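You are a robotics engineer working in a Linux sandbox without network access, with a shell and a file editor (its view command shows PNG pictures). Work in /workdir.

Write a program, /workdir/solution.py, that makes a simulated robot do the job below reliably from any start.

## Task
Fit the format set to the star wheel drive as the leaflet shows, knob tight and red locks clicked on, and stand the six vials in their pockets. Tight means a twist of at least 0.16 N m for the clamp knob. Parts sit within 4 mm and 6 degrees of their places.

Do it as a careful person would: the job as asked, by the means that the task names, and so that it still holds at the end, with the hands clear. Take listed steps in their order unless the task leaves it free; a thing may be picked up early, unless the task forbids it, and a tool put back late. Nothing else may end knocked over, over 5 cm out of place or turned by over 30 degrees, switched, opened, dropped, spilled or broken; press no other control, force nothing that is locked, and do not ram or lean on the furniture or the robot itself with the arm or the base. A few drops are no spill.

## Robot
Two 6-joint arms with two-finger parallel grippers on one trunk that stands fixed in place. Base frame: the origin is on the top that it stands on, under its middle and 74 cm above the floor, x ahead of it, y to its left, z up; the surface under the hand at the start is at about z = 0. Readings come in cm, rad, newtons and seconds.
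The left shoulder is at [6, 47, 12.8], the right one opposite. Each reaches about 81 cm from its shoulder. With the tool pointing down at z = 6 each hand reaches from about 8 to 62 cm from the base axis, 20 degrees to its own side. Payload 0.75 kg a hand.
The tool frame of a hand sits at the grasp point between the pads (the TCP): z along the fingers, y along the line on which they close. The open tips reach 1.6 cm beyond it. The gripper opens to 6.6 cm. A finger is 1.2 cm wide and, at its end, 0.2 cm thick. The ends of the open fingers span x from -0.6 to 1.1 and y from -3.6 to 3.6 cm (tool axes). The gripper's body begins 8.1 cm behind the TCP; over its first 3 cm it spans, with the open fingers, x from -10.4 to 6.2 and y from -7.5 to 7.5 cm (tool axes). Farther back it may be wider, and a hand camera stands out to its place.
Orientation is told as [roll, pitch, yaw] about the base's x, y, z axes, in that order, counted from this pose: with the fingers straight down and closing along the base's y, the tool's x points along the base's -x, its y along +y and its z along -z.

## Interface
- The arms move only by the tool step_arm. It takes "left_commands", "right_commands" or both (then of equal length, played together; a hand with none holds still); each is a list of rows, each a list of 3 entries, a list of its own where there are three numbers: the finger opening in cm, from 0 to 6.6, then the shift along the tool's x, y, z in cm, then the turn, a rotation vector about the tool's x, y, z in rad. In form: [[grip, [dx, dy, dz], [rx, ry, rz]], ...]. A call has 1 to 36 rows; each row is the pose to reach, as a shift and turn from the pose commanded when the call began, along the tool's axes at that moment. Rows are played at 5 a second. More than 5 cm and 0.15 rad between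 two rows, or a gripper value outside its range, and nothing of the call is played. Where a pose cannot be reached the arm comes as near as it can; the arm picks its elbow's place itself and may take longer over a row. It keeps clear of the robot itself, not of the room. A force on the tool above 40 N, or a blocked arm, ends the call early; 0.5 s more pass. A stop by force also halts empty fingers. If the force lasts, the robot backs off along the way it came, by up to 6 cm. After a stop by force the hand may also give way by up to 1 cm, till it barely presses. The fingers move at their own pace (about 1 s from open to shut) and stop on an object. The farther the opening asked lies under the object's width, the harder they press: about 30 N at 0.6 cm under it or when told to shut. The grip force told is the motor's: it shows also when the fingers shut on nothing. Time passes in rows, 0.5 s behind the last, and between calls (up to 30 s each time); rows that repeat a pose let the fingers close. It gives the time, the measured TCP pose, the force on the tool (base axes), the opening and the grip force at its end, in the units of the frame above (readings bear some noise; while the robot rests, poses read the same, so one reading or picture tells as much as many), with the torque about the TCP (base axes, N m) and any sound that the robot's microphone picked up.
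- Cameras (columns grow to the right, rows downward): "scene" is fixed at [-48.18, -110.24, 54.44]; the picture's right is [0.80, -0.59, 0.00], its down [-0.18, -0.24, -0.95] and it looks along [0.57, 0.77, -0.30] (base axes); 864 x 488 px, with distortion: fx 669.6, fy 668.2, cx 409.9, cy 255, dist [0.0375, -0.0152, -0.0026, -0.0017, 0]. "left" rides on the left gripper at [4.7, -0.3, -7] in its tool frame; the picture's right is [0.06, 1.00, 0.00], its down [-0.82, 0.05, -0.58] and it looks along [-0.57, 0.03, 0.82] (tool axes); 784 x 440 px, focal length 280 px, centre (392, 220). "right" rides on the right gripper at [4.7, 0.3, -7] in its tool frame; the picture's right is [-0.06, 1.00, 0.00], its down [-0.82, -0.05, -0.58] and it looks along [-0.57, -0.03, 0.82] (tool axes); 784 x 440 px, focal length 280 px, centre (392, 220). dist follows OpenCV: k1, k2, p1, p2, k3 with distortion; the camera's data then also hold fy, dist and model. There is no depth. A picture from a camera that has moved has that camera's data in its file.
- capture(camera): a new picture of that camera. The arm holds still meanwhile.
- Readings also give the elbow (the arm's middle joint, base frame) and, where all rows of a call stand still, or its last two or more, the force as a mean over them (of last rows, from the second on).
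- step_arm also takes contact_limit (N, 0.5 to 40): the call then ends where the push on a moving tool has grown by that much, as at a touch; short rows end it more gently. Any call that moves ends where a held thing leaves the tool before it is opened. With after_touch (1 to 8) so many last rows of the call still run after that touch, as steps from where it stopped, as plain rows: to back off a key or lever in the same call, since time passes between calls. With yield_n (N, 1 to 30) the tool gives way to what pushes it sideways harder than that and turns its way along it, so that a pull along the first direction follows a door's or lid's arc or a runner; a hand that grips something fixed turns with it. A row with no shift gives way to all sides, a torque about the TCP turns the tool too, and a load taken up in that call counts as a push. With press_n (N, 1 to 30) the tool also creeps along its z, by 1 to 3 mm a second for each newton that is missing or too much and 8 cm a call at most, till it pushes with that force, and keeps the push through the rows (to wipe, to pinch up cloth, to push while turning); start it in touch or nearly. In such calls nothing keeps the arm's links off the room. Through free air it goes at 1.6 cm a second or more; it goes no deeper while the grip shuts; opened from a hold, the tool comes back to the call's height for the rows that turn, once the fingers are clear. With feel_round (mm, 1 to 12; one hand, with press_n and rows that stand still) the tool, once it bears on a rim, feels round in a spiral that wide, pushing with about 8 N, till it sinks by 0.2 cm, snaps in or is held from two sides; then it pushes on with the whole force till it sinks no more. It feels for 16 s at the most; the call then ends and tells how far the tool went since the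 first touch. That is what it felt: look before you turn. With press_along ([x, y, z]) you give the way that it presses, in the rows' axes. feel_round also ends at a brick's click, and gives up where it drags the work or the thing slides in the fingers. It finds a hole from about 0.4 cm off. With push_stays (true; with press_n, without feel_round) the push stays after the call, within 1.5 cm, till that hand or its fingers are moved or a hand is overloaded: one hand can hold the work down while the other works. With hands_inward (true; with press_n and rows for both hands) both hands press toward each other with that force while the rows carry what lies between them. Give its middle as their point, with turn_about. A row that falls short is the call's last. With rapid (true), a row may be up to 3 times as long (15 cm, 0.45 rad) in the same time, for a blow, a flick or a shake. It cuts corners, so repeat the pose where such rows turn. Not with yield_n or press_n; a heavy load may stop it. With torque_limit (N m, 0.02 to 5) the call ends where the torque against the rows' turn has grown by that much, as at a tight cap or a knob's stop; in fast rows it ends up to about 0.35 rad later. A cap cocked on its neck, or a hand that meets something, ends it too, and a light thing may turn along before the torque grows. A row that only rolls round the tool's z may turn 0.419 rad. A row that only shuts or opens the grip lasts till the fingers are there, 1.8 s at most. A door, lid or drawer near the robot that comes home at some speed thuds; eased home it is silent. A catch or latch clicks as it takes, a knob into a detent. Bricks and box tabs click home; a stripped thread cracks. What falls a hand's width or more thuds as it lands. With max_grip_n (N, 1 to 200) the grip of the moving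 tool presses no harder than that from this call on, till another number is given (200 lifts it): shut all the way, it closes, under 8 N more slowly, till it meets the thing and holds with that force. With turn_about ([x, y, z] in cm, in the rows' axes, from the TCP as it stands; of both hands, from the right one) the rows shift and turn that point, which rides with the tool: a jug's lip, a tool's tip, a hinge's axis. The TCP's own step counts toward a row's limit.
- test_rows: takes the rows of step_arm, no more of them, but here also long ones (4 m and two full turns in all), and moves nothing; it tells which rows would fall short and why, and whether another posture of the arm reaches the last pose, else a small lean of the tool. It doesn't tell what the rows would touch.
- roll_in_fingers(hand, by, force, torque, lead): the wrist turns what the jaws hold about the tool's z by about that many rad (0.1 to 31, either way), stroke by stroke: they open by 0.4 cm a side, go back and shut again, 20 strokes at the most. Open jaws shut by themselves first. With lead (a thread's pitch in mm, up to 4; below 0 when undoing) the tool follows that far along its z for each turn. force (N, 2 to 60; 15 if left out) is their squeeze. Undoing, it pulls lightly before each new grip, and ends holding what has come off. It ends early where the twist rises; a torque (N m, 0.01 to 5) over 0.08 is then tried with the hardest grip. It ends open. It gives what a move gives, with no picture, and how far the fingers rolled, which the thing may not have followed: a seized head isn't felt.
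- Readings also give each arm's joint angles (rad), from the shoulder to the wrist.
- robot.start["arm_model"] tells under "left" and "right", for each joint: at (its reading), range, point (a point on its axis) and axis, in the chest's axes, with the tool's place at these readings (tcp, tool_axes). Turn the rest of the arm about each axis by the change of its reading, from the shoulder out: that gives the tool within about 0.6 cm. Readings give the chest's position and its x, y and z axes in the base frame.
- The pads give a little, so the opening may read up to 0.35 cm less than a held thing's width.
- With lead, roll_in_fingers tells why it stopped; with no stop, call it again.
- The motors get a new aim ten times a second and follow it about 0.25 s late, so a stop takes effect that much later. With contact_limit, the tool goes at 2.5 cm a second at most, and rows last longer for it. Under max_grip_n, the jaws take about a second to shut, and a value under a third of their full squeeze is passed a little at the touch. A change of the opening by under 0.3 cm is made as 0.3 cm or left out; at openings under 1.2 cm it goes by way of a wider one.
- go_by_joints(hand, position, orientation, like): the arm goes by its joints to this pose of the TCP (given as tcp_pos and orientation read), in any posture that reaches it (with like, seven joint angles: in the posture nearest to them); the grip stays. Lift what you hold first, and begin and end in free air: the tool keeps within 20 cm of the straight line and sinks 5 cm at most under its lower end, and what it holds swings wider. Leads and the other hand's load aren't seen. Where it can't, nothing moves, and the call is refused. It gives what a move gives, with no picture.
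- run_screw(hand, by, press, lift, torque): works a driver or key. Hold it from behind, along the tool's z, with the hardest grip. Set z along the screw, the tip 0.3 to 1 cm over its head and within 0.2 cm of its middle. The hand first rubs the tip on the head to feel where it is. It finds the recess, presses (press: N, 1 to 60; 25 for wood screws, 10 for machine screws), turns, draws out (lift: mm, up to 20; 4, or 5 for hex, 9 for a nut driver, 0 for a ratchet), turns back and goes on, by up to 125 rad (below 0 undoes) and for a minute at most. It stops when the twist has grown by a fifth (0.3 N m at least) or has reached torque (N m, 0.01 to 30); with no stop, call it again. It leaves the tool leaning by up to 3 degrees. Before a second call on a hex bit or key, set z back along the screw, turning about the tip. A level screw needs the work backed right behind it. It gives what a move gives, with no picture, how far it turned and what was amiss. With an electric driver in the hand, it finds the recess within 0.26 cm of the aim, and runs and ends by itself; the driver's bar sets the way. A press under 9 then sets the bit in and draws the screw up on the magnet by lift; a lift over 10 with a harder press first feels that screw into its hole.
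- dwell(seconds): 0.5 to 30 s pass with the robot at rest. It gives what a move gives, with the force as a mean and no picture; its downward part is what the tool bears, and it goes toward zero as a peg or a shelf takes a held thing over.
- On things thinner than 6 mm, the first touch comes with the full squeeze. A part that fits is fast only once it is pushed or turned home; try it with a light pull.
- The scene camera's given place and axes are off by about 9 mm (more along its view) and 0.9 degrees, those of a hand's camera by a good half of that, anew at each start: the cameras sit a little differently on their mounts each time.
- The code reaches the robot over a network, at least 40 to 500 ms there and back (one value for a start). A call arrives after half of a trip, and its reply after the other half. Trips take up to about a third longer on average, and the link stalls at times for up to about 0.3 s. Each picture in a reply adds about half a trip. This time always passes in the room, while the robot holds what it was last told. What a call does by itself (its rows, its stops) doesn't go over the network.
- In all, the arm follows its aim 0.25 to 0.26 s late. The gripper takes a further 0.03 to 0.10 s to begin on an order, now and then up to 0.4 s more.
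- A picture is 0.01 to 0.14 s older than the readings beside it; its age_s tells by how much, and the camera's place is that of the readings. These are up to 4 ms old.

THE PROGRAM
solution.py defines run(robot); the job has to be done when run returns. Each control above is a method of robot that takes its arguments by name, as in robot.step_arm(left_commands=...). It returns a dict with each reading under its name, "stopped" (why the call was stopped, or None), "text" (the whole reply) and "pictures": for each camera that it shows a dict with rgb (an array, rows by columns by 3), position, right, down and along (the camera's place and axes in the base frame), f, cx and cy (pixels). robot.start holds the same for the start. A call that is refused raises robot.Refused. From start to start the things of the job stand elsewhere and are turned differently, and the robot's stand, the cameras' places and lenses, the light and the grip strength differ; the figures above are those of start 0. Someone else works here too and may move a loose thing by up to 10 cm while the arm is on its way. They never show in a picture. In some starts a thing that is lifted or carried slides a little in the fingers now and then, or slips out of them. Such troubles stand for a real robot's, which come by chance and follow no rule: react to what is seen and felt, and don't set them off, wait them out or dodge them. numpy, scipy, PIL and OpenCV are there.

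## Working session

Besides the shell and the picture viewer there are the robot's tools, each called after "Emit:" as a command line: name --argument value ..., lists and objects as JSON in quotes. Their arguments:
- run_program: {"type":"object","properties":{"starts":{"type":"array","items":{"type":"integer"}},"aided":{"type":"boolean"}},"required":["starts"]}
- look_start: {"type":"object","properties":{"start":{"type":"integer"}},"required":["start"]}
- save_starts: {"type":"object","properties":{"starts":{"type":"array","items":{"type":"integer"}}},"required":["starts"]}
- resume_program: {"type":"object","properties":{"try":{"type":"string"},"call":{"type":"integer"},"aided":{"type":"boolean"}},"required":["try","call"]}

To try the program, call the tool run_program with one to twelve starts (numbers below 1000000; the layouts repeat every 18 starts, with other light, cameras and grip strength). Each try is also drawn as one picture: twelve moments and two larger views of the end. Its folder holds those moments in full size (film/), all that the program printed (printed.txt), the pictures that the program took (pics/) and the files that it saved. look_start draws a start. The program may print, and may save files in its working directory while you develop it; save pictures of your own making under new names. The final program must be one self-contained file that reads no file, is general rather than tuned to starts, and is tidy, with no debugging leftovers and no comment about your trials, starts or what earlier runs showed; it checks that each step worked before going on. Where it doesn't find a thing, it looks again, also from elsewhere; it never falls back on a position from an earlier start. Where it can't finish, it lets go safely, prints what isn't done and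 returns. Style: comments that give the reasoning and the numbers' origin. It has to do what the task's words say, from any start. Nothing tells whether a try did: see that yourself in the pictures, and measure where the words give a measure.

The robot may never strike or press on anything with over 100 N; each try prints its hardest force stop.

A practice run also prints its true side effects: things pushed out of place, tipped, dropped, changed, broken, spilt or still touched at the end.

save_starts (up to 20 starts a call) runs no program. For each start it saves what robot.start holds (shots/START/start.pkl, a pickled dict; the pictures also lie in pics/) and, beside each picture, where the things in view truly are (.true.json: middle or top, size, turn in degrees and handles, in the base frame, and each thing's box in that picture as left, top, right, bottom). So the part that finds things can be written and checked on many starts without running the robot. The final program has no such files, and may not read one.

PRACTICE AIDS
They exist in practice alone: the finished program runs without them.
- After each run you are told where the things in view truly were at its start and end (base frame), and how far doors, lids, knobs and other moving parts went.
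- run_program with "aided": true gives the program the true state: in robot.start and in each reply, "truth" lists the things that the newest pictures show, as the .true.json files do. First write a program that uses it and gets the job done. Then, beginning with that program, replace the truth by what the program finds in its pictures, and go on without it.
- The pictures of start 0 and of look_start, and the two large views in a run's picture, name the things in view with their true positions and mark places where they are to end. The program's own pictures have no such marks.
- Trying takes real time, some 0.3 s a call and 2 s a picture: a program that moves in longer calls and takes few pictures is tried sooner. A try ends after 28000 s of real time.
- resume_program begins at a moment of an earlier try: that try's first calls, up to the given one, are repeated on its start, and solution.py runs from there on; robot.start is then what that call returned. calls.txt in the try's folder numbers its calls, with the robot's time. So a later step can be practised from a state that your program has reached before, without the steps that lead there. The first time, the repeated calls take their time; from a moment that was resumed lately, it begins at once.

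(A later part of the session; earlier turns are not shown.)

```bash
cd /workdir; cat src/a_geom.py src/b_shape.py src/c_parts.py
```

```text
import copy
import functools

import cv2
import numpy as np
from numpy import cos, pi, sin
from numpy.linalg import inv, norm

# ---------------------------------------------------------------- geometry
# Lengths are in cm, angles in rad; a pose is a 4 x 4 matrix in the base frame.

UP = np.array([0., 0., 1.])


def rot(vector):
    return cv2.Rodrigues(np.asarray(vector, float))[0]


def rotvec(R):
    """The rotation vector of R, exact also for the smallest turns."""
    v = np.array([R[2, 1] - R[1, 2], R[0, 2] - R[2, 0], R[1, 0] - R[0, 1]]) / 2
    s, c = norm(v), (np.trace(R) - 1) / 2
    if c < -0.9:
        return cv2.Rodrigues(np.ascontiguousarray(R))[0].ravel()
    return v if s < 1e-9 else v * np.arctan2(s, c) / s


def rx(a):
    return np.array([[1, 0, 0], [0, cos(a), -sin(a)], [0, sin(a), cos(a)]])


def ry(a):
    return np.array([[cos(a), 0, sin(a)], [0, 1, 0], [-sin(a), 0, cos(a)]])


def rz(a):
    return np.array([[cos(a), -sin(a), 0], [sin(a), cos(a), 0], [0, 0, 1]])


def pose(p=(0, 0, 0), R=None):
    T = np.eye(4)
    T[:3, 3] = p
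    if R is not None:
        T[:3, :3] = R
    return T


def apply(T, points):
    return np.asarray(points, float) @ T[:3, :3].T + T[:3, 3]


def nudge(T, step):
    """T shifted by step[:3] and turned about its own origin by step[3:], in base axes."""
    return pose(T[:3, 3] + step[:3], rot(step[3:]) @ T[:3, :3])


def gap(A, B):
    """The nudge that takes B to A."""
    return np.r_[A[:3, 3] - B[:3, 3], rotvec(A[:3, :3] @ B[:3, :3].T)]


def lifted(T, height):
    return pose(UP * height) @ T


def wrap(a, period=2 * pi):
    return (a + period / 2) % period - period / 2


def heading(v):
    return np.arctan2(v[1], v[0])


def lean_of(T):
    """The angle between a pose's z axis and straight up."""
    return np.arccos(np.clip(T[2, 2], -1, 1))


def tool_turn(yaw, tilt=0.0):
    """Tool axes with the camera looking toward yaw and the fingers raised that way by tilt."""
    return rz(yaw) @ ry(pi - tilt)


# ---------------------------------------------------------------- shapes

def circle(radius, centre=(0, 0), n=32):
    a = np.arange(n) * 2 * pi / n
    return np.c_[cos(a), sin(a)] * radius + centre


def rectangle(half_x, half_y):
    return np.array([[1, 1], [-1, 1], [-1, -1], [1, -1]]) * [half_x, half_y]


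def polar(radius, angles):
    return np.c_[cos(angles), sin(angles)] * radius


class Prism:
    """An outline (anticlockwise) with holes, drawn out from z0 to z1. Every model is a list of these."""

    def __init__(self, outline, z0, z1, holes=(), pitch=0.3, edges='top bottom sides'):
        self.z0, self.z1, self.pitch, self.edges = z0, z1, pitch, edges
        self.loops = [np.asarray(outline, float)] + [np.asarray(h, float)[::-1] for h in holes]
        self.a = np.vstack(self.loops)
        self.d = np.vstack([np.roll(loop, -1, 0) - loop for loop in self.loops])
        self.rims = [self._spread(loop) for loop in self.loops]

    def _spread(self, loop):
        """Points at even steps along a loop, with its direction there."""
        d = np.roll(loop, -1, 0) - loop
        length = norm(d, axis=1)
        ends = np.cumsum(length)
        n = max(10, int(ends[-1] / self.pitch))
        s = (np.arange(n) + 0.5) * ends[-1] / n
        k = np.searchsorted(ends, s)
        along = d[k] / length[k, None]
        return loop[k] + along * (s - ends[k] + length[k])[:, None], along

    def lines(self, eye):
        """Rows of (point, direction) on the edges that face the eye."""
        found = []
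        for number, (p, along) in enumerate(self.rims):
            to_eye = eye[:2] - p
            facing = along[:, 1] * to_eye[:, 0] - along[:, 0] * to_eye[:, 1] > 0
            for name, z, open_face in (('top', self.z1, eye[2] > self.z1), ('bottom', self.z0, eye[2] < self.z0)):
                if name in self.edges and (open_face or number == 0):
                    k = facing | open_face
                    found.append(np.c_[p[k], np.full(k.sum(), z), along[k], np.zeros(k.sum())])
        if 'sides' in self.edges:
            corners = self.loops[0]
            d = self.d[:len(corners)] / norm(self.d[:len(corners)], axis=1)[:, None]
            to_eye = eye[:2] - corners
            facing = d[:, 1] * to_eye[:, 0] - d[:, 0] * to_eye[:, 1] > 0
            before = np.roll(facing, 1)
            sharp = (d * np.roll(d, 1, 0)).sum(1) < 0.7
            n = max(1, int((self.z1 - self.z0) / min(self.pitch, 0.4)))
            for z in self.z0 + (np.arange(n) + 0.5) / n * (self.z1 - self.z0):
                p = corners[(facing != before) | (facing & sharp)]
                found.append(np.c_[p, np.tile([z, 0, 0, 1], (len(p), 1))])
        return np.vstack(found) if found else np.zeros((0, 6))

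    def hides(self, points, eye):
        """Which points the eye can't see for this prism: the ray crosses a wall, or is inside at half height."""
        ray = eye - points
        ray /= norm(ray, axis=1)[:, None]
        rise = np.where(abs(ray[:, 2]) < 1e-6, 1e-6, ray[:, 2])
        span = np.sort([(self.z0 + 0.02 - points[:, 2]) / rise, (self.z1 - 0.02 - points[:, 2]) / rise], axis=0)
        # The first 0.25 cm of a ray are left out, so that an edge doesn't hide behind its own wall.
        near, far = np.maximum(span[0], 0.25)[:, None], span[1][:, None]
        to = self.a - points[:, None, :2]
        cross = ray[:, :1] * self.d[:, 1] - ray[:, 1:2] * self.d[:, 0] + 1e-12
        t = (to[..., 0] * self.d[:, 1] - to[..., 1] * self.d[:, 0]) / cross
        s = (to[..., 0] * ray[:, 1:2] - to[..., 1] * ray[:, :1]) / cross
        hit = (s >= 0) & (s < 1)
        through_wall = (hit & (t > near) & (t < far)).any(1)
        inside = (hit & (t > (near + far) / 2)).sum(1) % 2 == 1
        return (far[:, 0] > near[:, 0]) & (through_wall | inside)

    def beside(self, points):
        """How far points lie outside the outline, seen from above; below 0 inside."""
        n = len(self.loops[0])
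        to, d = points[:, None, :2] - self.a[:n], self.d[:n]
        t = np.clip((to * d).sum(2) / (d * d).sum(1), 0, 1)
        s = to[..., 1] / (d[:, 1] + 1e-12)
        inside = ((s >= 0) & (s < 1) & (s * d[:, 0] > to[..., 0])).sum(1) % 2
        return norm(to - t[..., None] * d, axis=2).min(1) * (1 - 2 * inside)

    def distance(self, points):
        """How far points lie outside the solid; below 0 inside."""
        out = np.array([self.beside(points), np.maximum(self.z0 - points[:, 2], points[:, 2] - self.z1)])
        return norm(np.maximum(out, 0), axis=0) + np.minimum(out.max(0), 0)

    def skin(self):
        """Points along its two rims."""
        p = self.rims[0][0]
        p = p[::len(p) // 24 + 1]
        return np.vstack([np.c_[p, np.full(len(p), z)] for z in (self.z0, self.z1)])


class Cylinder(Prism):
    def __init__(self, radius, z0, z1, centre=(0, 0), **options):
        super().__init__(circle(radius, centre, 48 if radius > 1 else 24), z0, z1, **options)
        self.radius, self.centre = radius, centre

    def beside(self, points):
        return norm(points[:, :2] - self.centre, axis=1) - self.radius


class Wires:
    """Straight edges that hide nothing, given as (from, to, number of points)."""

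    def __init__(self, lines):
        rows = []
        for a, b, n in lines:
            a, b = np.asarray(a, float), np.asarray(b, float)
            rows += [np.r_[a + (b - a) * t, (b - a) / norm(b - a)] for t in np.linspace(0.08, 0.92, n)]
        self.rows = np.array(rows)

    def lines(self, eye):
        return self.rows

    def hides(self, points, eye):
        return np.zeros(len(points), bool)


def visible_edges(model, X, eye, screens=()):
    """The edges of the model at X that the eye sees, in the model's frame. Screens are (model, pose) in the way."""
    local = apply(inv(X), eye)
    edges = np.vstack([prism.lines(local) for prism in model])
    for other, Y in [(model, X), *screens]:
        for prism in other:
            edges = edges[~prism.hides(apply(inv(Y) @ X, edges[:, :3]), apply(inv(Y), eye))]
    return edges


# ---------------------------------------------------------------- the parts
# Sizes were measured from close pictures, to about 0.1 mm. The drive's frame has its origin on the
# table under the shaft, and its y toward a guide.

PLATE_TOP = 1.2
SHAFT_TOP, STUD_TOP = 5.9, 8.5
POST_SHOULDER, POST_TOP = 2.78, 5.38
POSTS = rectangle(5.78, 7.4)
PLATE = ([Prism(rectangle(9.09, 12.36), 0, PLATE_TOP, pitch=1.2, edges='top'),
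          Prism(rectangle(0.697, 0.697), PLATE_TOP, SHAFT_TOP, pitch=0.45),
          Cylinder(0.386, SHAFT_TOP, STUD_TOP, edges='top sides')]
         + [Cylinder(0.797, PLATE_TOP, POST_SHOULDER, c, pitch=0.45) for c in POSTS]
         + [Cylinder(0.392, POST_SHOULDER, POST_TOP, c, edges='top sides') for c in POSTS]
         + [Cylinder(0.2, PLATE_TOP, PLATE_TOP + 0.04, c, edges='top') for c in rectangle(8.03, 11.34)])
POCKET_CIRCLE, GUIDE_CIRCLE = 6.41, 9.39


def star(outer=6.81, pocket=1.65):
    """A wheel's outline: eight round pockets in a disc, the first one on the x axis."""
    mouth = np.arccos((outer ** 2 + POCKET_CIRCLE ** 2 - pocket ** 2) / (2 * outer * POCKET_CIRCLE))
    lip = np.arccos((outer ** 2 - POCKET_CIRCLE ** 2 - pocket ** 2) / (2 * POCKET_CIRCLE * pocket))
    one = np.vstack([polar(pocket, np.linspace(-lip, lip - 2 * pi, 13)) + [POCKET_CIRCLE, 0],
                     polar(outer, np.linspace(mouth, pi / 4 - mouth, 4)[1:-1])])
    return np.vstack([one @ rz(k * pi / 4)[:2, :2].T for k in range(8)])


def band(n):
    """A guide's outline, with the origin in the middle of the band and x away from the wheel."""
    angles = np.linspace(-0.978, 0.978, n)
    return np.vstack([polar(10.71, angles), polar(8.07, angles[::-1])]) - [GUIDE_CIRCLE, 0]


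def lobes():
    angles = np.arange(72) * 2 * pi / 72
    return polar((1.98 + 0.17 * cos(6 * angles))[:, None], angles)


def dots(radius, z, n, first=0.0):
    return np.c_[polar(radius, first + np.arange(n) * 2 * pi / n), np.full(n, z)]


class Kind:
    """A kind of part. Its frame has the origin under its middle, and z up as it is fitted.

    model gives its edges and solid its bulk; it looks the same after a turn by period (0: after any turn).
    The points in marks show its colour: ranges of brightness, red to green and blue to green, each against
    the table's grey. leans are the angles of its axis at which it may lie besides upright.
    The fingers take it where it is width wide, at the height hold, which lies depth behind their tips;
    they come from one of the directions in grips.
    """

    def __init__(self, name, count, model, marks, colour, leans=(), period=0.0, solid=None,
                 width=0, hold=0, depth=0, grips=range(0, 360, 15)):
        self.name, self.count, self.model, self.solid = name, count, model, solid or model
        self.marks, self.colour, self.leans, self.period = marks, np.array(colour), leans, period
        self.width, self.hold, self.depth, self.grips = width, hold, depth, np.radians(grips)
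        self.skin = np.vstack([prism.skin() for prism in self.solid])
        self.height, self.radius = self.skin[:, 2].max(), norm(self.skin[:, :2], axis=1).max()

    def lowest(self, X):
        points = apply(X, self.skin)
        return points[points[:, 2].argmin()]


GREY = [(0.85, 1.25), (0.72, 1.2)]
PROPPED = (0.3, 0.5)     # a flat part with one edge on the plate or the board

RING = Kind('bronze ring', 1, [Cylinder(2.19, 0, 0.76, holes=[circle(1.03)], pitch=0.25)],
            dots(1.6, 0.7, 8), [(0.2, 2), (1.2, 1.9), (0, 0.72)], leans=PROPPED,
            width=4.4, hold=0.47, depth=0.35)
WASHER = Kind('washer', 1, [Cylinder(1.885, 0, 0.76, holes=[circle(0.425)], pitch=0.2)],
              dots(1.15, 0.7, 6), [(0.3, 3), *GREY], leans=PROPPED,
              width=3.8, hold=0.47, depth=0.35)
WHEEL = Kind('star wheel', 2,
             [Prism(star(), 0, 0.79, pitch=0.5), Cylinder(2.05, 0.79, 2.2, holes=[rectangle(0.72, 0.72)])],
             np.vstack([dots(1.5, 2.1, 4), dots(5.8, 0.7, 8, pi / 8)]), [(0.2, 2), (0, 0.85), (1.3, 9)], period=pi / 2,
             width=4.1, hold=1.55, depth=0.55)
GUIDE = Kind('guide', 2,
             [Prism(band(33), 0, 1.4, [circle(0.41, (7.4 - GUIDE_CIRCLE, y), 16) for y in (-5.78, 5.78)])],
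             np.c_[polar(GUIDE_CIRCLE, np.array([0, -0.85, 0.85, -0.5, 0.5, -0.25, 0.25])) - [GUIDE_CIRCLE, 0], [1.4] * 7],
             [(1.15, 3), *GREY], period=2 * pi,
             width=2.64, hold=0.8, depth=0.55, grips=(90, 270))
# On its side the knob rests on two lobes and the edge of its boss, which gives 68 degrees.
KNOB = Kind('knob', 1, [Prism(lobes(), 1.9, 3.1, pitch=0.25), Cylinder(1.125, 0, 1.9, pitch=0.25)],
            np.vstack([[0, 0, 2.5], [0, 0, 0.6], dots(1.5, 2.5, 6)]), [(0, 0.8), *GREY], leans=(1.19, pi), period=pi / 3,
            width=4.0, hold=2.5, depth=0.55, grips=range(0, 360, 30))
LOCK = Kind('lock', 4, [Cylinder(1.087, 0, 1.82, pitch=0.2), Cylinder(0.81, 1.82, 2.17, pitch=0.2, edges='top')],
            np.vstack([[0, 0, 1.2], dots(0.6, 1.2, 4)]), [(0.15, 2), (1.7, 99), (0.65, 1.5)], leans=(pi / 2, pi),
            width=2.2, hold=1.1, depth=0.7)
# Of a vial only the cap and the label have clear edges; the rest is glass.
VIAL = Kind('vial', 6, [Cylinder(1.09, 7.5, 7.8, pitch=0.2), Cylinder(1.52, 2.0, 4.66)],
            np.vstack([[0, 0, 7.7], dots(0.7, 7.7, 4)]), [(0.25, 2), (0, 0.78), (0, 0.82)], leans=(pi / 2,),
            solid=[Cylinder(1.5, 0, 6.5), Cylinder(1.1, 6.5, 7.8)], width=3.0, hold=5.1, depth=0.7)
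KINDS = [RING, WHEEL, WASHER, KNOB, GUIDE, LOCK, VIAL]

# What else stands on the table: the leaflet, an A3 card that leans back 25 degrees on a stand (its
# frame lies at the middle of its foot), and a black board.
LEAFLET_TOP = 29.7 * np.array([sin(0.44), 0, cos(0.44)])
LEAFLET = [Wires([([0, -21, 0.2], [0, 21, 0.2], 40)] + [([0, y, 0.2], LEAFLET_TOP + [0, y, 0], 25) for y in (-21, 21)])]
LEAFLET_BULK = [Prism([[0, 0], [20, 0], [14, 27.5], [12.6, 27.5]], -21, 21)]   # drawn from the side
BOARD = Kind('board', 1, [Prism(rectangle(11, 4), 0, 1.2, pitch=0.8), Cylinder(0.95, 1.2, 1.75, (7.5, 0)), Cylinder(0.38, 1.2, 1.75)],
             np.c_[np.vstack([[[-3, 0], [3, 0]], rectangle(10, 3), rectangle(5, 3)]), [1.2] * 10], [(0, 0.7), *GREY], period=2 * pi)

# The corners of a finger's outline as its own camera sees it, in tool axes, with y counted from the pad.
FINGER_OUTLINE = np.array([[1.58, 1.81, -2.2], [0.83, 0.17, 1.6], [0.83, -0.03, 1.63], [-0.18, 0.0, 1.62],
                           [-1.86, 0.46, -3.0]])
FINGER_TIP = 1.62


def finger_model(opening):
    lines = []
    for side in (-1, 1):
        knuckle, tip_outer, tip_near, tip_far, root = (FINGER_OUTLINE + [0, opening / 2, 0]) * [1, side, 1]
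        lines += [(tip_outer, knuckle, 20), (tip_near, tip_far, 8), (tip_far, root, 20)]
    return [Wires(lines)]


@functools.cache
def hand_points(opening):
    """Points on the hand in tool axes, each with the room that it needs. The body is as the task gives it."""
    rows = []
    for z in (FINGER_TIP, 1.0, 0.3, -0.5, -1.3, -2.2, -3.3, -4.5, -6):
        back = FINGER_TIP - z
        for x in np.linspace(-0.2 - 0.36 * back, 0.85 + 0.2 * back, 3):
            for y in (0, min(0.2 + 0.43 * back, 3)):
                rows += [[x, side * (opening / 2 + y), z, 0.06 * back] for side in (-1, 1)]
    for x in np.linspace(-10.4, 6.2, 8):
        for y in np.linspace(-1, 1, 7) * (7.5 if abs(x) < 4 else 3):
            rows += [[x, y, z, 0.7] for z in (-8.1, -11.1, -14)]
    rows += [[0, 0, z, 6] for z in (-17, -20)]
    return np.array(rows)
```

```bash
cd /workdir; cat src/d_vision.py src/e_arm.py
```

```text
# ---------------------------------------------------------------- pictures

class View:
    """A hand camera's picture with the camera's corrected pose."""

    def __init__(self, picture, camera):
        self.rgb = np.ascontiguousarray(picture['rgb'])
        self.smooth = cv2.GaussianBlur(self.rgb.astype(np.float32), (0, 0), 0.6)
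        self.f, self.centre = picture['f'], np.array([picture['cx'], picture['cy']])
        self.camera = camera
        self.blocked = np.zeros(self.rgb.shape[:2], bool)

    @property
    def eye(self):
        return self.camera[:3, 3]

    def block_fingers(self, tool, opening):
        """Marks the pixels that the hand's own fingers cover: they fill the lower corners."""
        mask = np.zeros(self.blocked.shape, np.uint8)
        for side in (-1, 1):
            corners = self.project(apply(tool, (FINGER_OUTLINE + [0, opening / 2, 0]) * [1, side, 1]))
            knuckle, tip_outer, tip_near, tip_far, root = corners
            down = tip_far + (root - tip_far) * 8
            outline = [knuckle + [side * 2000, -20], knuckle + [0, -12], knuckle, tip_outer, tip_near, tip_far,
                       down, down + [side * 2000, 0]]
            cv2.fillPoly(mask, [np.round(outline).astype(np.int32)], 1)
        self.blocked = cv2.dilate(mask, np.ones((7, 7), np.uint8)) > 0

    def project(self, points):
        q = (np.asarray(points, float) - self.eye) @ self.camera[:3, :3]
        return q[..., :2] / np.maximum(q[..., 2:], 0.01) * self.f + self.centre

    def rays(self, pixels):
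        xy = (np.asarray(pixels, float) - self.centre) / self.f
        return np.concatenate([xy, np.ones(xy.shape[:-1] + (1,))], -1) @ self.camera[:3, :3].T

    def on_plane(self, pixels, z):
        d = self.rays(pixels)
        return self.eye + d * (z - self.eye[2]) / np.minimum(d[..., 2:], -1e-3)

    def shows(self, pixels):
        """Which pixels lie in the picture and off the fingers."""
        u, v = np.moveaxis(np.round(np.clip(pixels, -9, 9999)).astype(int), -1, 0)
        rows, columns = self.blocked.shape
        inside = (u > 2) & (u < columns - 3) & (v > 2) & (v < rows - 3)
        return inside & ~self.blocked[np.clip(v, 0, rows - 1), np.clip(u, 0, columns - 1)]

    def trace(self, X, edges):
        """Where the edges of a model at X lie in the picture, and their normals there."""
        points = apply(X, edges[..., :3])
        pixels = self.project(points)
        along = self.project(points + 0.01 * edges[..., 3:] @ X[:3, :3].T) - pixels
        along /= norm(along, axis=-1)[..., None] + 1e-12
        return pixels, along[..., ::-1] * [-1, 1]

    def sample(self, pixels):
        pixels = pixels.astype(np.float32)
        return cv2.remap(self.smooth, pixels[..., 0], pixels[..., 1], cv2.INTER_LINEAR,
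                         borderMode=cv2.BORDER_REPLICATE)

    def find_edges(self, pixels, normals, spread):
        """How far along each normal the likeliest colour step lies, and its weight from 0 to 1."""
        s = np.arange(-2 * spread - 2.5, 2 * spread + 2.6, 0.5)
        line = pixels[:, None] + s[:, None] * normals[:, None]
        side = (normals[:, ::-1] * [-1, 1])[:, None]
        left, middle, right = (self.sample(line + k * side) for k in (-1, 0, 1))
        mean = (left + middle + right) / 3
        step = norm(mean[:, 4:] - mean[:, :-4], axis=2) / 2
        # A step that runs along the normal instead of across it belongs to another edge.
        step = np.maximum(step - 0.5 * norm(right - left, axis=2)[:, 2:-2] / 2, 0)
        a, b, c, s = step[:, :-2], step[:, 1:-1], step[:, 2:], s[3:-3]
        score = np.where((b >= a) & (b > c), b / (b + 8) * np.exp(-0.5 * (s / spread) ** 2), 0)
        i, j = np.arange(len(pixels)), score.argmax(1)
        a, b, c = a[i, j], b[i, j], c[i, j]
        shift = s[j] + 0.5 * np.clip(0.5 * (a - c) / (a - 2 * b + c - 1e-9), -1, 1)
        # The cameras' grain makes steps of up to about 3 grey levels a pixel.
        return shift, np.where(score[i, j] > 0, b ** 2 / (b ** 2 + 16), 0)

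    def coloured(self, ranges):
        """Which pixels have a colour in these ranges (see Kind), or lie next to one that has."""
        r, g, b = np.moveaxis((self.smooth + 1) / self.arm.grey, 2, 0)
        values = np.dstack([(r + g + b) / 3, r / g, b / g])
        mask = ((values > ranges[:, 0]) & (values < ranges[:, 1])).all(2) & ~self.blocked
        return cv2.dilate(mask.astype(np.uint8), np.ones((3, 3), np.uint8)) > 0

    def indices(self, pixels):
        """Rows and columns for these pixels, and which of them show; the others get row and column 0."""
        seen = self.shows(pixels)
        u, v = np.moveaxis(np.round(pixels * seen[..., None]).astype(int), -1, 0)
        return (v, u), seen

    @functools.lru_cache(2)
    def edge_maps(self, slack):
        """For 8 normal directions: the strength of the best such edge within slack pixels, from 0 to 1."""
        image = cv2.GaussianBlur(self.smooth, (0, 0), 0.8)
        gx, gy = cv2.Sobel(image, -1, 1, 0) / 8, cv2.Sobel(image, -1, 0, 1) / 8
        kernel = cv2.getStructuringElement(cv2.MORPH_ELLIPSE, (2 * slack + 1,) * 2)
        maps = []
        for a in np.arange(8) * pi / 8:
            across = norm(gx * np.float32(cos(a)) + gy * np.float32(sin(a)), axis=2)
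            along = norm(gy * np.float32(cos(a)) - gx * np.float32(sin(a)), axis=2)
            step = np.maximum(across - 2 * along, 0) * ~self.blocked
            maps.append(cv2.dilate((step ** 2 / (step ** 2 + 16)).astype(np.float32), kernel))
        return np.array(maps)


class Fit:
    """A model's pose X fitted to the edges in some views.

    sigma is how far the guess may be off (3 shifts, 3 turns, along axes). quality is the share of the
    model's edge points that found an edge within a pixel, and info the pictures' own certainty.
    """

    def __init__(self, views, model, guess, sigma, screens=(), spreads=(4, 3, 2, 1.5, 1), start=None, axes=np.eye(3)):
        self.X = guess if start is None else start
        axes = np.kron(np.eye(2), axes)
        prior = axes @ np.diag(1 / np.asarray(sigma, float) ** 2) @ axes.T
        self.quality, self.count, self.info = 0.0, 0, np.zeros((6, 6))
        for k, spread in enumerate(spreads):
            if k in (0, len(spreads) - 2):
                edges = [visible_edges(model, self.X, view.eye, screens) for view in views]
            parts = [self._measure(view, e, spread) for view, e in zip(views, edges)]
            J, shift, weight = (np.concatenate(column) for column in zip(*parts))
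            if len(shift) < 10:
                self.quality = 0.0
                return
            step = np.zeros(6)
            for _ in range(5):
                miss = shift - J @ step
                # Neighbouring points err together, so each counts as if it were 1 px off.
                w = weight / (1 + (miss / (0.6 * spread)) ** 2)
                self.info = J.T @ (J * w[:, None])
                step = np.linalg.solve(self.info + prior, J.T @ (w * shift) + prior @ gap(guess, self.X))
            self.X = nudge(self.X, step)
            self.count = len(shift)
            self.quality = float(np.mean(weight * np.exp(-0.5 * ((shift - J @ step) / 0.7) ** 2)))

    def _measure(self, view, edges, spread):
        pixels, normals = view.trace(self.X, edges)
        k = view.shows(pixels)
        if not k.any():
            return np.zeros((0, 6)), np.zeros(0), np.zeros(0)
        pixels, normals, arms = pixels[k], normals[k], edges[k, :3] @ self.X[:3, :3].T
        depth = (arms + self.X[:3, 3] - view.eye) @ view.camera[:3, 2]
        pull = np.c_[normals * view.f, -(normals * (pixels - view.centre)).sum(1)] / depth[:, None]
        pull = pull @ view.camera[:3, :3].T
        return (np.c_[pull, np.cross(arms, pull)], *view.find_edges(pixels, normals, spread))


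def edge_scores(view, edges, poses, slack):
    """For each of many poses: the share of a model's edge points that meet an edge in the picture."""
    maps, scores = view.edge_maps(slack), []
    for batch in np.array_split(poses, len(poses) // 500 + 1):
        turned = batch[:, :3, :3].transpose(0, 2, 1)
        world = np.concatenate([edges[:, :3] @ turned + batch[:, None, :3, 3], edges[:, 3:] @ turned], 2)
        pixels, normals = view.trace(np.eye(4), world)
        index, seen = view.indices(pixels)
        way = np.round(np.arctan2(normals[..., 1], normals[..., 0]) / (pi / 8)).astype(int) % 8
        # A hidden point counts a little, about as much as one that meets an edge by chance.
        scores.append(np.where(seen, maps[(way, *index)], 0.3).mean(1))
    return np.concatenate(scores)


def best_places(view, model, poses, slack, keep):
    """Those of many poses at which the model meets most edges. The poses must show it from about the same side."""
    poses = np.array(poses)
    scores = edge_scores(view, visible_edges(model, poses[len(poses) // 2], view.eye), poses, slack)
    return poses[np.argsort(-scores)[:keep]]


# ---------------------------------------------------------------- the arms

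OPEN = 6.6
JOINTS = [0, 1, 3, 4, 5, 6]   # the third of the seven readings is a joint that these arms don't have


class Trouble(Exception):
    """A step didn't work; it may be tried again."""


class Arm:
    """One arm. Its joints are counted alike for both arms: waist, shoulder, elbow, roll, pitch, roll.

    The motors' readings are off by a constant angle in each joint, and the camera sits a little off on
    its mount. Calibration finds both; every pose that goes in or out here is a true one.
    """

    def __init__(self, robot, name):
        self.robot, self.name = robot, name
        self.side = 1 if name == 'left' else -1
        model, chest = robot.start['arm_model'][name], np.array(robot.start['chest position'])
        shoulder, elbow, wrist = np.array(model['point'])[[1, 3, 5]]
        self.shoulder = shoulder + chest
        self.upper, self.fore, self.hand = norm(elbow - shoulder), norm(wrist - elbow), norm(model['tcp'] - wrist)
        self.crank = np.arccos((elbow - shoulder)[2] / self.upper) - model['at'][1]
        self.limits = np.array(model['range'])[JOINTS]
        s = self.side
        axes = np.array([[0.06 * s, -0.818, -0.573], [0.998, 0.049 * s, 0.035 * s], [0, -0.574, 0.819]])
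        self.given_mount = pose([4.7, -0.3 * s, -7], rot(rotvec(axes)))
        self.errors = np.zeros(17)     # 6 joint offsets, the camera's nudge on its mount, the base's shift and lean
        self.biases = []               # of the TCP readings against the poses that come with the pictures
        self.grip = OPEN
        self.load, self.hold = None, None      # the thing in the fingers, and its pose in tool axes
        self.read(robot.start)
        self.lag = np.zeros(6)         # how far each joint's command leads its reading

    # -- kinematics

    def forward(self, q):
        base = rz(q[0])
        R = base @ ry(q[1] + q[2])
        wrist = self.shoulder + base @ ry(q[1] + self.crank) @ UP * self.upper + R[:, 2] * self.fore
        R = R @ rz(q[3]) @ ry(q[4]) @ rz(q[5])
        return pose(wrist + R[:, 2] * self.hand, R)

    def inverse(self, T):
        """The joints for a pose, elbow up and wrist unflipped; too far a pose gets the stretched arm."""
        w = T[:3, 3] - T[:3, 2] * self.hand - self.shoulder
        a, b = self.upper, self.fore
        d = np.clip(norm(w), 5, a + b - 0.01)
        upper = np.arctan2(norm(w[:2]), w[2]) - np.arccos((a * a + d * d - b * b) / (2 * a * d))
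        q = [heading(w), upper - self.crank, np.arccos((d * d - a * a - b * b) / (2 * a * b)) + self.crank]
        R = (rz(q[0]) @ ry(q[1] + q[2])).T @ T[:3, :3]
        return np.r_[q, np.arctan2(R[1, 2], R[0, 2]), np.arccos(np.clip(R[2, 2], -1, 1)), np.arctan2(R[2, 1], -R[2, 0])]

    def base(self, errors):
        return pose(self.shoulder + errors[12:15], rot([*errors[15:], 0])) @ pose(-self.shoulder)

    def tool_at(self, q, errors=None):
        errors = self.errors if errors is None else errors
        return self.base(errors) @ self.forward(q + errors[:6])

    def mount(self, errors=None):
        return nudge(self.given_mount, (self.errors if errors is None else errors)[6:12])

    def joints_for(self, T):
        return self.inverse(inv(self.base(self.errors)) @ T) - self.errors[:6]

    def stretch(self, T):
        """The wrist's distance from the shoulder; the arm is straight at 60.6."""
        return norm(T[:3, 3] - T[:3, 2] * self.hand - self.shoulder)

    def reaches(self, T, stretch=57.5):
        """Near full stretch the joints' friction reads as 30 N and more, and the hand can't be guided."""
        if self.stretch(T) > stretch:
            return False
        q = self.joints_for(T)
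        return bool((q > self.limits[:, 0] + 0.1).all() and (q < self.limits[:, 1] - 0.1).all()
                    and q[4] > 0.3 and abs(q[3]) < 1.6 and self.elbow_is_clear(q))

    def elbow_is_clear(self, q, slack=0.0):
        """A folded arm leans back. On the left a wall stands beside the table, so there the block at the
        top of the upper arm (10 cm wide, 5 deep) stays within 13 cm of the shoulder."""
        corners = np.array([[-2.5, 5, 32.5], [-2.5, -5, 32.5]]) @ (rz(q[0]) @ ry(q[1])).T
        return self.side < 0 or corners[:, 1].max() < 13 + slack

    @property
    def tool(self):
        return self.tool_at(self.q)

    # -- readings

    def read(self, reply):
        roll, pitch, yaw = reply[self.name + '_orientation']
        self.reading = pose(reply[self.name + '_tcp_pos'], rz(yaw) @ ry(pitch) @ rx(roll) @ ry(pi))
        bias = np.median(self.biases, 0) if self.biases else np.zeros(6)
        self.q = self.inverse(nudge(self.reading, bias))
        self.opening = reply[self.name + '_opening']

    def look(self):
        picture = self.robot.capture(camera=self.name)['pictures'][self.name]
        axes = np.array([picture['right'], picture['down'], picture['along']]).T
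        read = pose(picture['position'], rot(rotvec(axes))) @ inv(self.given_mount)
        self.biases.append(gap(read, self.reading))
        view = View(picture, None)
        view.arm, view.q, view.opening = self, self.inverse(read), self.opening
        return self.place(view)

    def place(self, view):
        """Gives one of this arm's views its pose, by what is known of the errors now."""
        view.tool = self.tool_at(view.q)
        view.camera = view.tool @ self.mount()
        view.block_fingers(view.tool, view.opening)
        return view

    # -- motion

    def play_band(self, q):
        """How far each joint's command must lead for it to move down and up: its friction, as measured.

        The shoulder's grows with the reach, as it then carries more.
        """
        reach = self.upper * sin(q[1] + self.crank) + self.fore * sin(q[1] + q[2])
        shoulder = (-0.012 - 0.0007 * max(reach - 28, -8), 0.014 - 0.0002 * (reach - 28))
        return np.array([[-0.003, shoulder[0], -0.009, -0.003, -0.004, -0.004],
                         [0.003, shoulder[1], 0.007, 0.003, 0.004, 0.004]])

    def leads(self, path):
        """The commands that make the joints follow a path, and the last one's lead."""
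        turned_at, lag, commands = self.q, self.lag, []
        for q in path:
            low, high = self.play_band(q)
            moved = q - turned_at
            wanted = np.where(moved > 0.001, high, np.where(moved < -0.001, low, lag))
            lag = lag + np.clip(wanted - lag, -0.02, 0.02) if len(commands) < len(path) - 1 else wanted
            turned_at = np.where(abs(moved) > 0.001, q, turned_at)
            commands.append(q + lag)
        return commands, lag

    def play(self, rows, command, **options):
        reply = self.robot.step_arm(**{self.name + '_commands': rows}, **options)
        self.read(reply)
        # After a stop the robot commands the pose that it measures.
        self.lag = np.zeros(6) if reply['stopped'] else command - self.q
        return reply

    def send(self, commands):
        """Plays rows that lead to these commanded joints, counted from the present command."""
        back = inv(self.forward(self.q + self.lag))
        steps = [back @ self.forward(q) for q in commands]
        return self.play([[float(self.grip), T[:3, 3].tolist(), rotvec(T[:3, :3]).tolist()] for T in steps], commands[-1])

    def follow(self, path):
        """Goes through free air along these joints, one set a row, with the friction allowed for."""
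        while len(path):
            # A call has 36 rows at most, and a row's rotation vector can't pass half a turn.
            turns = [norm(gap(self.forward(q), self.reading)[3:]) for q in path[:35]]
            n = next((k for k, turn in enumerate(turns) if turn > 2.8), len(turns))
            part, path, begin = path[:n], path[n:], self.q
            commands, lag = self.leads(part)
            reply = self.send(commands if len(path) else commands + commands[-1:])
            if reply['stopped'] or norm(gap(self.forward(self.q), self.forward(part[-1]))[:3]) > 3:
                raise Trouble(f'the {self.name} arm was held up ({reply["stopped"]})')
            # A joint that has moved stands at the edge of its band, wherever the command was thought to be.
            slid = (abs(self.q - begin) > 0.006) & ((self.q - begin) * lag > 0)
            self.lag = np.where(slid, lag, np.clip(self.lag, *self.play_band(self.q)))

    def rows_between(self, at, length, turn, speed):
        """Joints along at(0..1), eased in and out, at no more than speed cm and 0.12 rad a row."""
        n = int(1.2 * max(length / speed, turn / 0.12)) + 1
        t = np.arange(1, n + 1) / n
        return [at(s) for s in t - 0.2 * sin(2 * pi * t) / (2 * pi)]

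    def line(self, begin, goal, speed=2.5):
        """The joints on the straight way between two poses."""
        step = gap(goal, begin)
        return self.rows_between(lambda s: self.joints_for(nudge(begin, step * s)),
                                 norm(step[:3]), norm(step[3:]), speed)

    def move(self, goal, speed=2.5):
        self.follow(self.line(self.tool, goal, speed))

    def swing(self, begin, end):
        """The joints on the way between two sets, never lower than the straight line between their ends."""
        heights = [self.tool_at(q)[2, 3] for q in (begin, end)]

        def at(s):
            q = begin + (end - begin) * s
            T = self.tool_at(q)
            return self.joints_for(lifted(T, max(0, heights[0] + (heights[1] - heights[0]) * s - T[2, 3])))

        way = [self.tool_at(at(s)) for s in np.linspace(0, 1, 13)]
        steps = np.array([gap(a, b) for a, b in zip(way, way[1:])])
        return self.rows_between(at, 12 * norm(steps[:, :3], axis=1).max(), 12 * norm(steps[:, 3:], axis=1).max(), 3.4)

        self.grip = opening
        return self.send([self.q + self.lag])

    def sink(self, goal, speed):
        """Goes straight toward a pose that may lie beyond a touch. Each cm beyond it presses with about 5 N."""
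        return self.send(self.leads(self.line(self.tool, goal, speed))[0])

    def rub(self, reach, rows, twist):
        """Scans a patch reach cm to every side while the push stays on: the waist sweeps, the wrist shakes.

        The shoulder and the elbow stick and then jump, so they are left out. The commands go 1.6 times as
        far, as the soft joints follow only in part.
        """
        k = np.arange(1, rows + 1)
        steps = np.zeros((rows, 6))
        steps[:, 0] = 1.6 * reach / norm((self.tool[:3, 3] - self.shoulder)[:2]) * sin(2 * pi * k / rows)
        steps[:, 4] = (1.6 * reach / self.hand + 0.004) * np.array([0, 1, 1, 0, -1, -1])[k % 6]
        steps[:, 5] = twist * sin(2 * pi * k / 9)
        return self.send(self.q + self.lag + steps)

    def roll(self, angle, pace, **options):
        """Turns the last joint alone, by pace rad a row. Above 0 is clockwise, seen along the fingers."""
        turns = np.linspace(0, angle, int(abs(angle) / pace) + 2)[1:]
        rows = [[float(self.grip), [0, 0, 0], [0, 0, turn]] for turn in turns.tolist()]
        return self.play(rows, self.q + self.lag + np.eye(6)[5] * angle, **options)
```

```bash
cd /workdir; cat src/f_calib.py src/g_bench.py src/g_find.py
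```

```text
# ---------------------------------------------------------------- calibration

class Calibration:
    """Finds the arms' errors and the drive's place together, from all views of the drive so far."""

    # What the task says of the errors: some degrees at the wrist, and half a cm and half a degree at a camera.
    ARM_SIGMA = np.r_[0.025, 0.01, 0.015, 0.035, 0.035, 0.035, [0.45] * 3, [0.007] * 3, 0.3, 0.3, 0.1, 0.004, 0.004]
    READING_SIGMA = np.r_[[0.015] * 3, [0.0007] * 3]

    def __init__(self, arms):
        self.arms = arms
        self.place = None              # x, y and yaw of the drive
        self.sightings = []
        self.finger_fits = []

    @property
    def drive(self):
        return self.drive_at(self.place)

    @staticmethod
    def drive_at(place):
        return pose([place[0], place[1], 0], rz(place[2]))

    def add_fingers(self, view):
        """The open fingers in a picture tell how the camera sits on its mount."""
        arm = view.arm
        own = View(dict(rgb=view.rgb, f=view.f, cx=view.centre[0], cy=view.centre[1]), arm.given_mount)
        model, steps = finger_model(arm.opening), np.arange(-1.5, 1.51, 0.15)
        if any(a is arm for a, _, _ in self.finger_fits):
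            guesses = [arm.given_mount @ inv(arm.mount())]
        else:
            guesses = best_places(own, model, [pose([x, y, z]) for x in steps for y in steps for z in steps], 3, 6)
        fit = max((Fit([own], model, X, [1, 1, 1, 0.02, 0.02, 0.02]) for X in guesses), key=lambda f: f.quality)
        if fit.quality > 0.75:
            # Every picture shows the same fingers, so more of them add little: 0.4 mm and 0.2 degrees remain.
            weight = inv(inv(fit.info + np.eye(6)) + np.diag(np.r_[[0.08] * 3, [0.008] * 3] ** 2))
            self.finger_fits.append((arm, fit.X, np.linalg.cholesky(weight).T))
            self.solve()

    def add_drive(self, view, fit):
        lever = np.eye(6)
        lever[:3, 3:] = np.cross(np.eye(3), fit.X[:3, 3] - view.tool[:3, 3]).T
        spread = inv(fit.info + np.eye(6) * 0.01) + lever @ np.diag(self.READING_SIGMA ** 2) @ lever.T
        if self.place is None:
            self.place = np.r_[fit.X[:2, 3], heading(fit.X[:3, 0])]
        self.sightings.append((view.arm, view.q, view.camera, fit.X, np.linalg.cholesky(inv(spread)).T))
        self.solve()

    def misfits(self, x):
        errors = dict(zip(self.arms, x[3:].reshape(2, -1)))
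        drive, mounts = self.drive_at(x[:3]), {arm: arm.mount(errors[arm]) for arm in self.arms}
        rows = [root @ gap(X, camera @ inv(arm.tool_at(q, errors[arm]) @ mounts[arm]) @ drive)
                for arm, q, camera, X, root in self.sightings]
        rows += [root @ gap(X, arm.given_mount @ inv(mounts[arm])) for arm, X, root in self.finger_fits]
        return np.array(rows)

    def solve(self):
        x = np.r_[np.zeros(3) if self.place is None else self.place, self.arms[0].errors, self.arms[1].errors]
        prior = np.r_[[1e-6] * 3, np.tile(1 / self.ARM_SIGMA ** 2, 2)]
        for attempt in range(3):
            r = self.misfits(x)
            if attempt < 2:
                J = np.array([(self.misfits(x + e) - r).ravel() for e in np.eye(len(x)) * 1e-5]).T / 1e-5
            # After the first step, a view that disagrees with the rest counts less.
            w = np.repeat(1 / (1 + (attempt > 0) * (r ** 2).sum(1) / 25), 6)
            x -= np.linalg.solve(J.T @ (J * w[:, None]) + np.diag(prior), J.T @ (w * r.ravel()) + prior * x)
        if self.place is not None:
            self.place = x[:3]
        for arm, errors in zip(self.arms, x[3:].reshape(2, -1)):
            arm.errors = errors


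# ---------------------------------------------------------------- what stands where

class Thing:
    def __init__(self, kind, X):
        self.kind, self.X = kind, X
        self.fitted = False

    @property
    def middle(self):
        return apply(self.X, UP * self.kind.height / 2)


class Body:
    """Something in the way: prisms at a pose, and the room to be left around them."""

    def __init__(self, prisms, X, room=0.0):
        self.prisms, self.X, self.room, self.back = prisms, X, room, inv(X)
        corners = np.vstack([np.c_[p.a, np.full(len(p.a), z)] for p in prisms for z in (p.z0, p.z1)])
        self.low, self.high = corners.min(0), corners.max(0)

    def clearance(self, points, needs):
        """The least gap to points that need so much room each; gaps over 3 cm don't matter."""
        local = apply(self.back, points)
        reach = (needs + self.room + 3)[:, None]
        near = ((local > self.low - reach) & (local < self.high + reach)).all(1)
        if not near.any():
            return 3.0
        return min((prism.distance(local[near]) - needs[near]).min() for prism in self.prisms) - self.room


class Bench:
    """The table with all that is known to stand on it."""

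    def __init__(self, arms, calibration):
        self.calibration = calibration
        self.things = []
        self.leaflet = self.board = None
        # The robot itself: a mast that leans back from a round foot, and each arm's plate and waist.
        self.robot = [Body([Cylinder(4.7, 0, 5), Cylinder(3.5, 5, 12)], pose(), 0.6),
                      Body([Cylinder(2.2, 0, 60)], pose([0, 0, 10], ry(-0.42)), 2.5)]
        self.robot += [Body([Cylinder(10.5, 0, 1.2), Cylinder(7.5, 0, 9), Cylinder(6.5, 9, 22)],
                            pose(arm.shoulder * [1, 1, 0]), 0.6) for arm in arms]

    @property
    def drive(self):
        return self.calibration.drive

    def loose(self, kind=None):
        return [t for t in self.things if not t.fitted and kind in (None, t.kind)]

    def on_table(self, points, border=0.0):
        """The table is 80 by 120 cm, and the drive stands 37 cm from its far edge."""
        x, y, _ = np.moveaxis(apply(inv(self.drive), points), -1, 0)
        return (x > border - 43) & (x < 37 - border) & (abs(y) < 60 - border)

    def fixtures(self):
        """Walls stand just beyond the table's far and left edges."""
        bodies = [Body(PLATE[:-4], self.drive),
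                  Body([Prism(rectangle(20, 100), 0, 90)], self.drive @ pose([57, 0, 0])),
                  Body([Prism(rectangle(100, 20), 0, 90)], self.drive @ pose([0, 84, 0]))]
        if self.leaflet is not None:
            bodies.append(Body(LEAFLET_BULK, self.leaflet @ pose(R=rx(pi / 2)), 0.3))
        if self.board is not None:
            bodies.append(Body(BOARD.solid, self.board))
        return bodies + self.robot

    def bodies(self, without=None):
        return self.fixtures() + [Body(t.kind.solid, t.X) for t in self.things if t is not without]

    def ledges(self):
        """The flat tops over the table on which a part may lie, as (height, prism, pose)."""
        flat = [(PLATE[:1], self.drive)] + [(BOARD.solid[:1], self.board)] * (self.board is not None)
        flat += [(t.kind.solid, t.X) for t in self.things if t.kind in (WHEEL, GUIDE)]
        return [(X[2, 3] + prism.z1, prism, X) for model, X in flat for prism in model]

    def in_sight(self, points, eye):
        """Which points lie over the table, near enough for 5 pixels a cm, and not behind the leaflet or the robot."""
        good = self.on_table(points) & (norm(points - eye, axis=1) < 52)
        for body in [body for body in self.fixtures() if body.prisms is LEAFLET_BULK] + self.robot:
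            for prism in body.prisms:
                good[good] = ~prism.hides(apply(body.back, points[good]), apply(body.back, eye))
        return good

    def screens(self, without=None):
        """What may hide a part's edges."""
        return [(PLATE[:-4], self.drive)] + [(t.kind.solid, t.X) for t in self.things if t is not without]


def clearances(bodies, T, points):
    """The gaps between points (tool axes, with the room that each needs) and the table and each body."""
    placed = apply(T, points[:, :3])
    return np.array([(placed[:, 2] - points[:, 3]).min()] + [body.clearance(placed, points[:, 3]) for body in bodies])


# ---------------------------------------------------------------- finding parts

def rest_turns(kind):
    """The orientations in which a part may lie, at steps fine enough for a fit to take over."""
    step = min(0.2, 0.5 / kind.radius)
    spins = np.arange(0, min(kind.period, pi / 4) if kind is WHEEL else kind.period, step) if kind.period else [0]
    for lean in (0, *kind.leans):
        if lean in (0, pi):
            yield from (rz(spin) @ ry(lean) for spin in spins)
        else:
            # The last turn puts a valley between two lobes downward, where the part is the knob.
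            n = 12 if lean < 1 else 36
            yield from (rz(k * 2 * pi / n) @ ry(lean) @ rz(pi / 6) for k in range(n))


def squared(kind, X):
    """The pose of a round part, turned about its axis so that its y is level: the fingers then close level."""
    if kind.period:
        return X
    z = X[:3, 2]
    y = np.cross(UP, z) if norm(z[:2]) > 0.1 else np.cross(z, [1, 0, 0])
    y /= norm(y)
    return pose(X[:3, 3], np.c_[np.cross(y, z), y, z])


def seeds(view, bench, kind):
    """For each way to lie: all poses, 3 pixels apart, that put the marks on the right colour and rest on something."""
    mask = view.coloured(kind.colour)
    rows, columns = np.nonzero(mask[::3, ::3])
    pixels = np.c_[columns, rows] * 3
    pixels = pixels[bench.in_sight(view.on_plane(pixels, kind.marks[0, 2]), view.eye)]
    ledges = bench.ledges() if kind is not BOARD else []
    ledges = [ledge for ledge in ledges if kind not in (WHEEL, GUIDE) or ledge[1] in PLATE + BOARD.solid]

    def beside(points, lowest, highest):
        return np.min([prism.beside(apply(inv(X), points)) for z, prism, X in ledges if lowest < z < highest]
                      + [np.full(len(points), 99)], 0)

    for R in rest_turns(kind):
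        foot = kind.lowest(pose(R=R))
        propped = 0.1 < np.arccos(R[2, 2]) < 1
        for level in {0} if propped else {0, *(round(z, 1) for z, _, _ in ledges)}:
            marks = kind.marks @ R.T
            places = view.on_plane(pixels, level - foot[2] + marks[0, 2]) - marks[0]
            misses = np.zeros(len(places))
            for mark in marks[1:]:
                index, seen = view.indices(view.project(places + mark))
                misses += np.where(seen, ~mask[index], 0.3)
                places, misses = places[misses < 0.2 * len(marks) + 0.5], misses[misses < 0.2 * len(marks) + 0.5]
            middles = places + R @ UP * kind.height / 2
            if propped:
                rests = (beside(places + foot, 0, 2) > 0) & (beside(2 * middles - places - foot, 0, 2) < 0.8)
            else:
                rests = (beside(middles, level + 0.1, level + 2.3) > 0.5) & ((beside(middles, level - 0.1, level + 0.1) < 0.4) | (level == 0))
            if rests.any():
                poses = np.tile(pose(R=R), (rests.sum(), 1, 1))
                poses[:, :3, 3] = places[rests]
                yield poses


def fit_resting(views, kind, X, screens=()):
    """Fits a part that rests on something: a level one stays level and at its height, to within the camera's errors."""
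    level = abs(X[2, 2]) > 0.99
    sigma = [1, 1, 0.1, 0.005, 0.005, 0.2] if level else [1, 1, 0.15, 0.08, 0.08, 0.2]
    return Fit(views, kind.model, X, sigma, screens, spreads=(5, 3, 2, 1.5, 1))


def scan(view, bench, kind):
    """The parts of a kind that a picture shows, as fits with the best first."""
    guesses = []
    for poses in seeds(view, bench, kind):
        # The edges that show from straight above show from every side.
        edges = visible_edges(kind.model, poses[0], poses[0][:3, 3] + [0.01, 0, 99])
        scores = edge_scores(view, edges[::len(edges) // 60 + 1], poses, 3)
        while scores.max() > 0.45:
            X = poses[scores.argmax()]
            guesses.append((scores.max(), X, apply(X, UP * kind.height / 2)))
            scores[norm(poses[:, :2, 3] - X[:2, 3], axis=1) < 1.5] = 0
    fits, tried = [], []
    for score, X, middle in sorted(guesses, key=lambda guess: -guess[0]):
        rivals = [Y for Y, other in tried if norm(middle[:2] - other[:2]) < 1.5]
        if len(tried) < 8 + 4 * kind.count and sum(abs(Y[2, 2] - X[2, 2]) < 0.05 for Y in rivals) < 2:
            tried.append((X, middle))
            fits.append(fit_resting([view], kind, X))
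    found = []
    for fit in sorted(fits, key=lambda fit: -fit.quality):
        if fit.quality > 0.3 and all(norm(Thing(kind, fit.X).middle - Thing(kind, other.X).middle) > 2 for other in found):
            found.append(fit)
    return found
```

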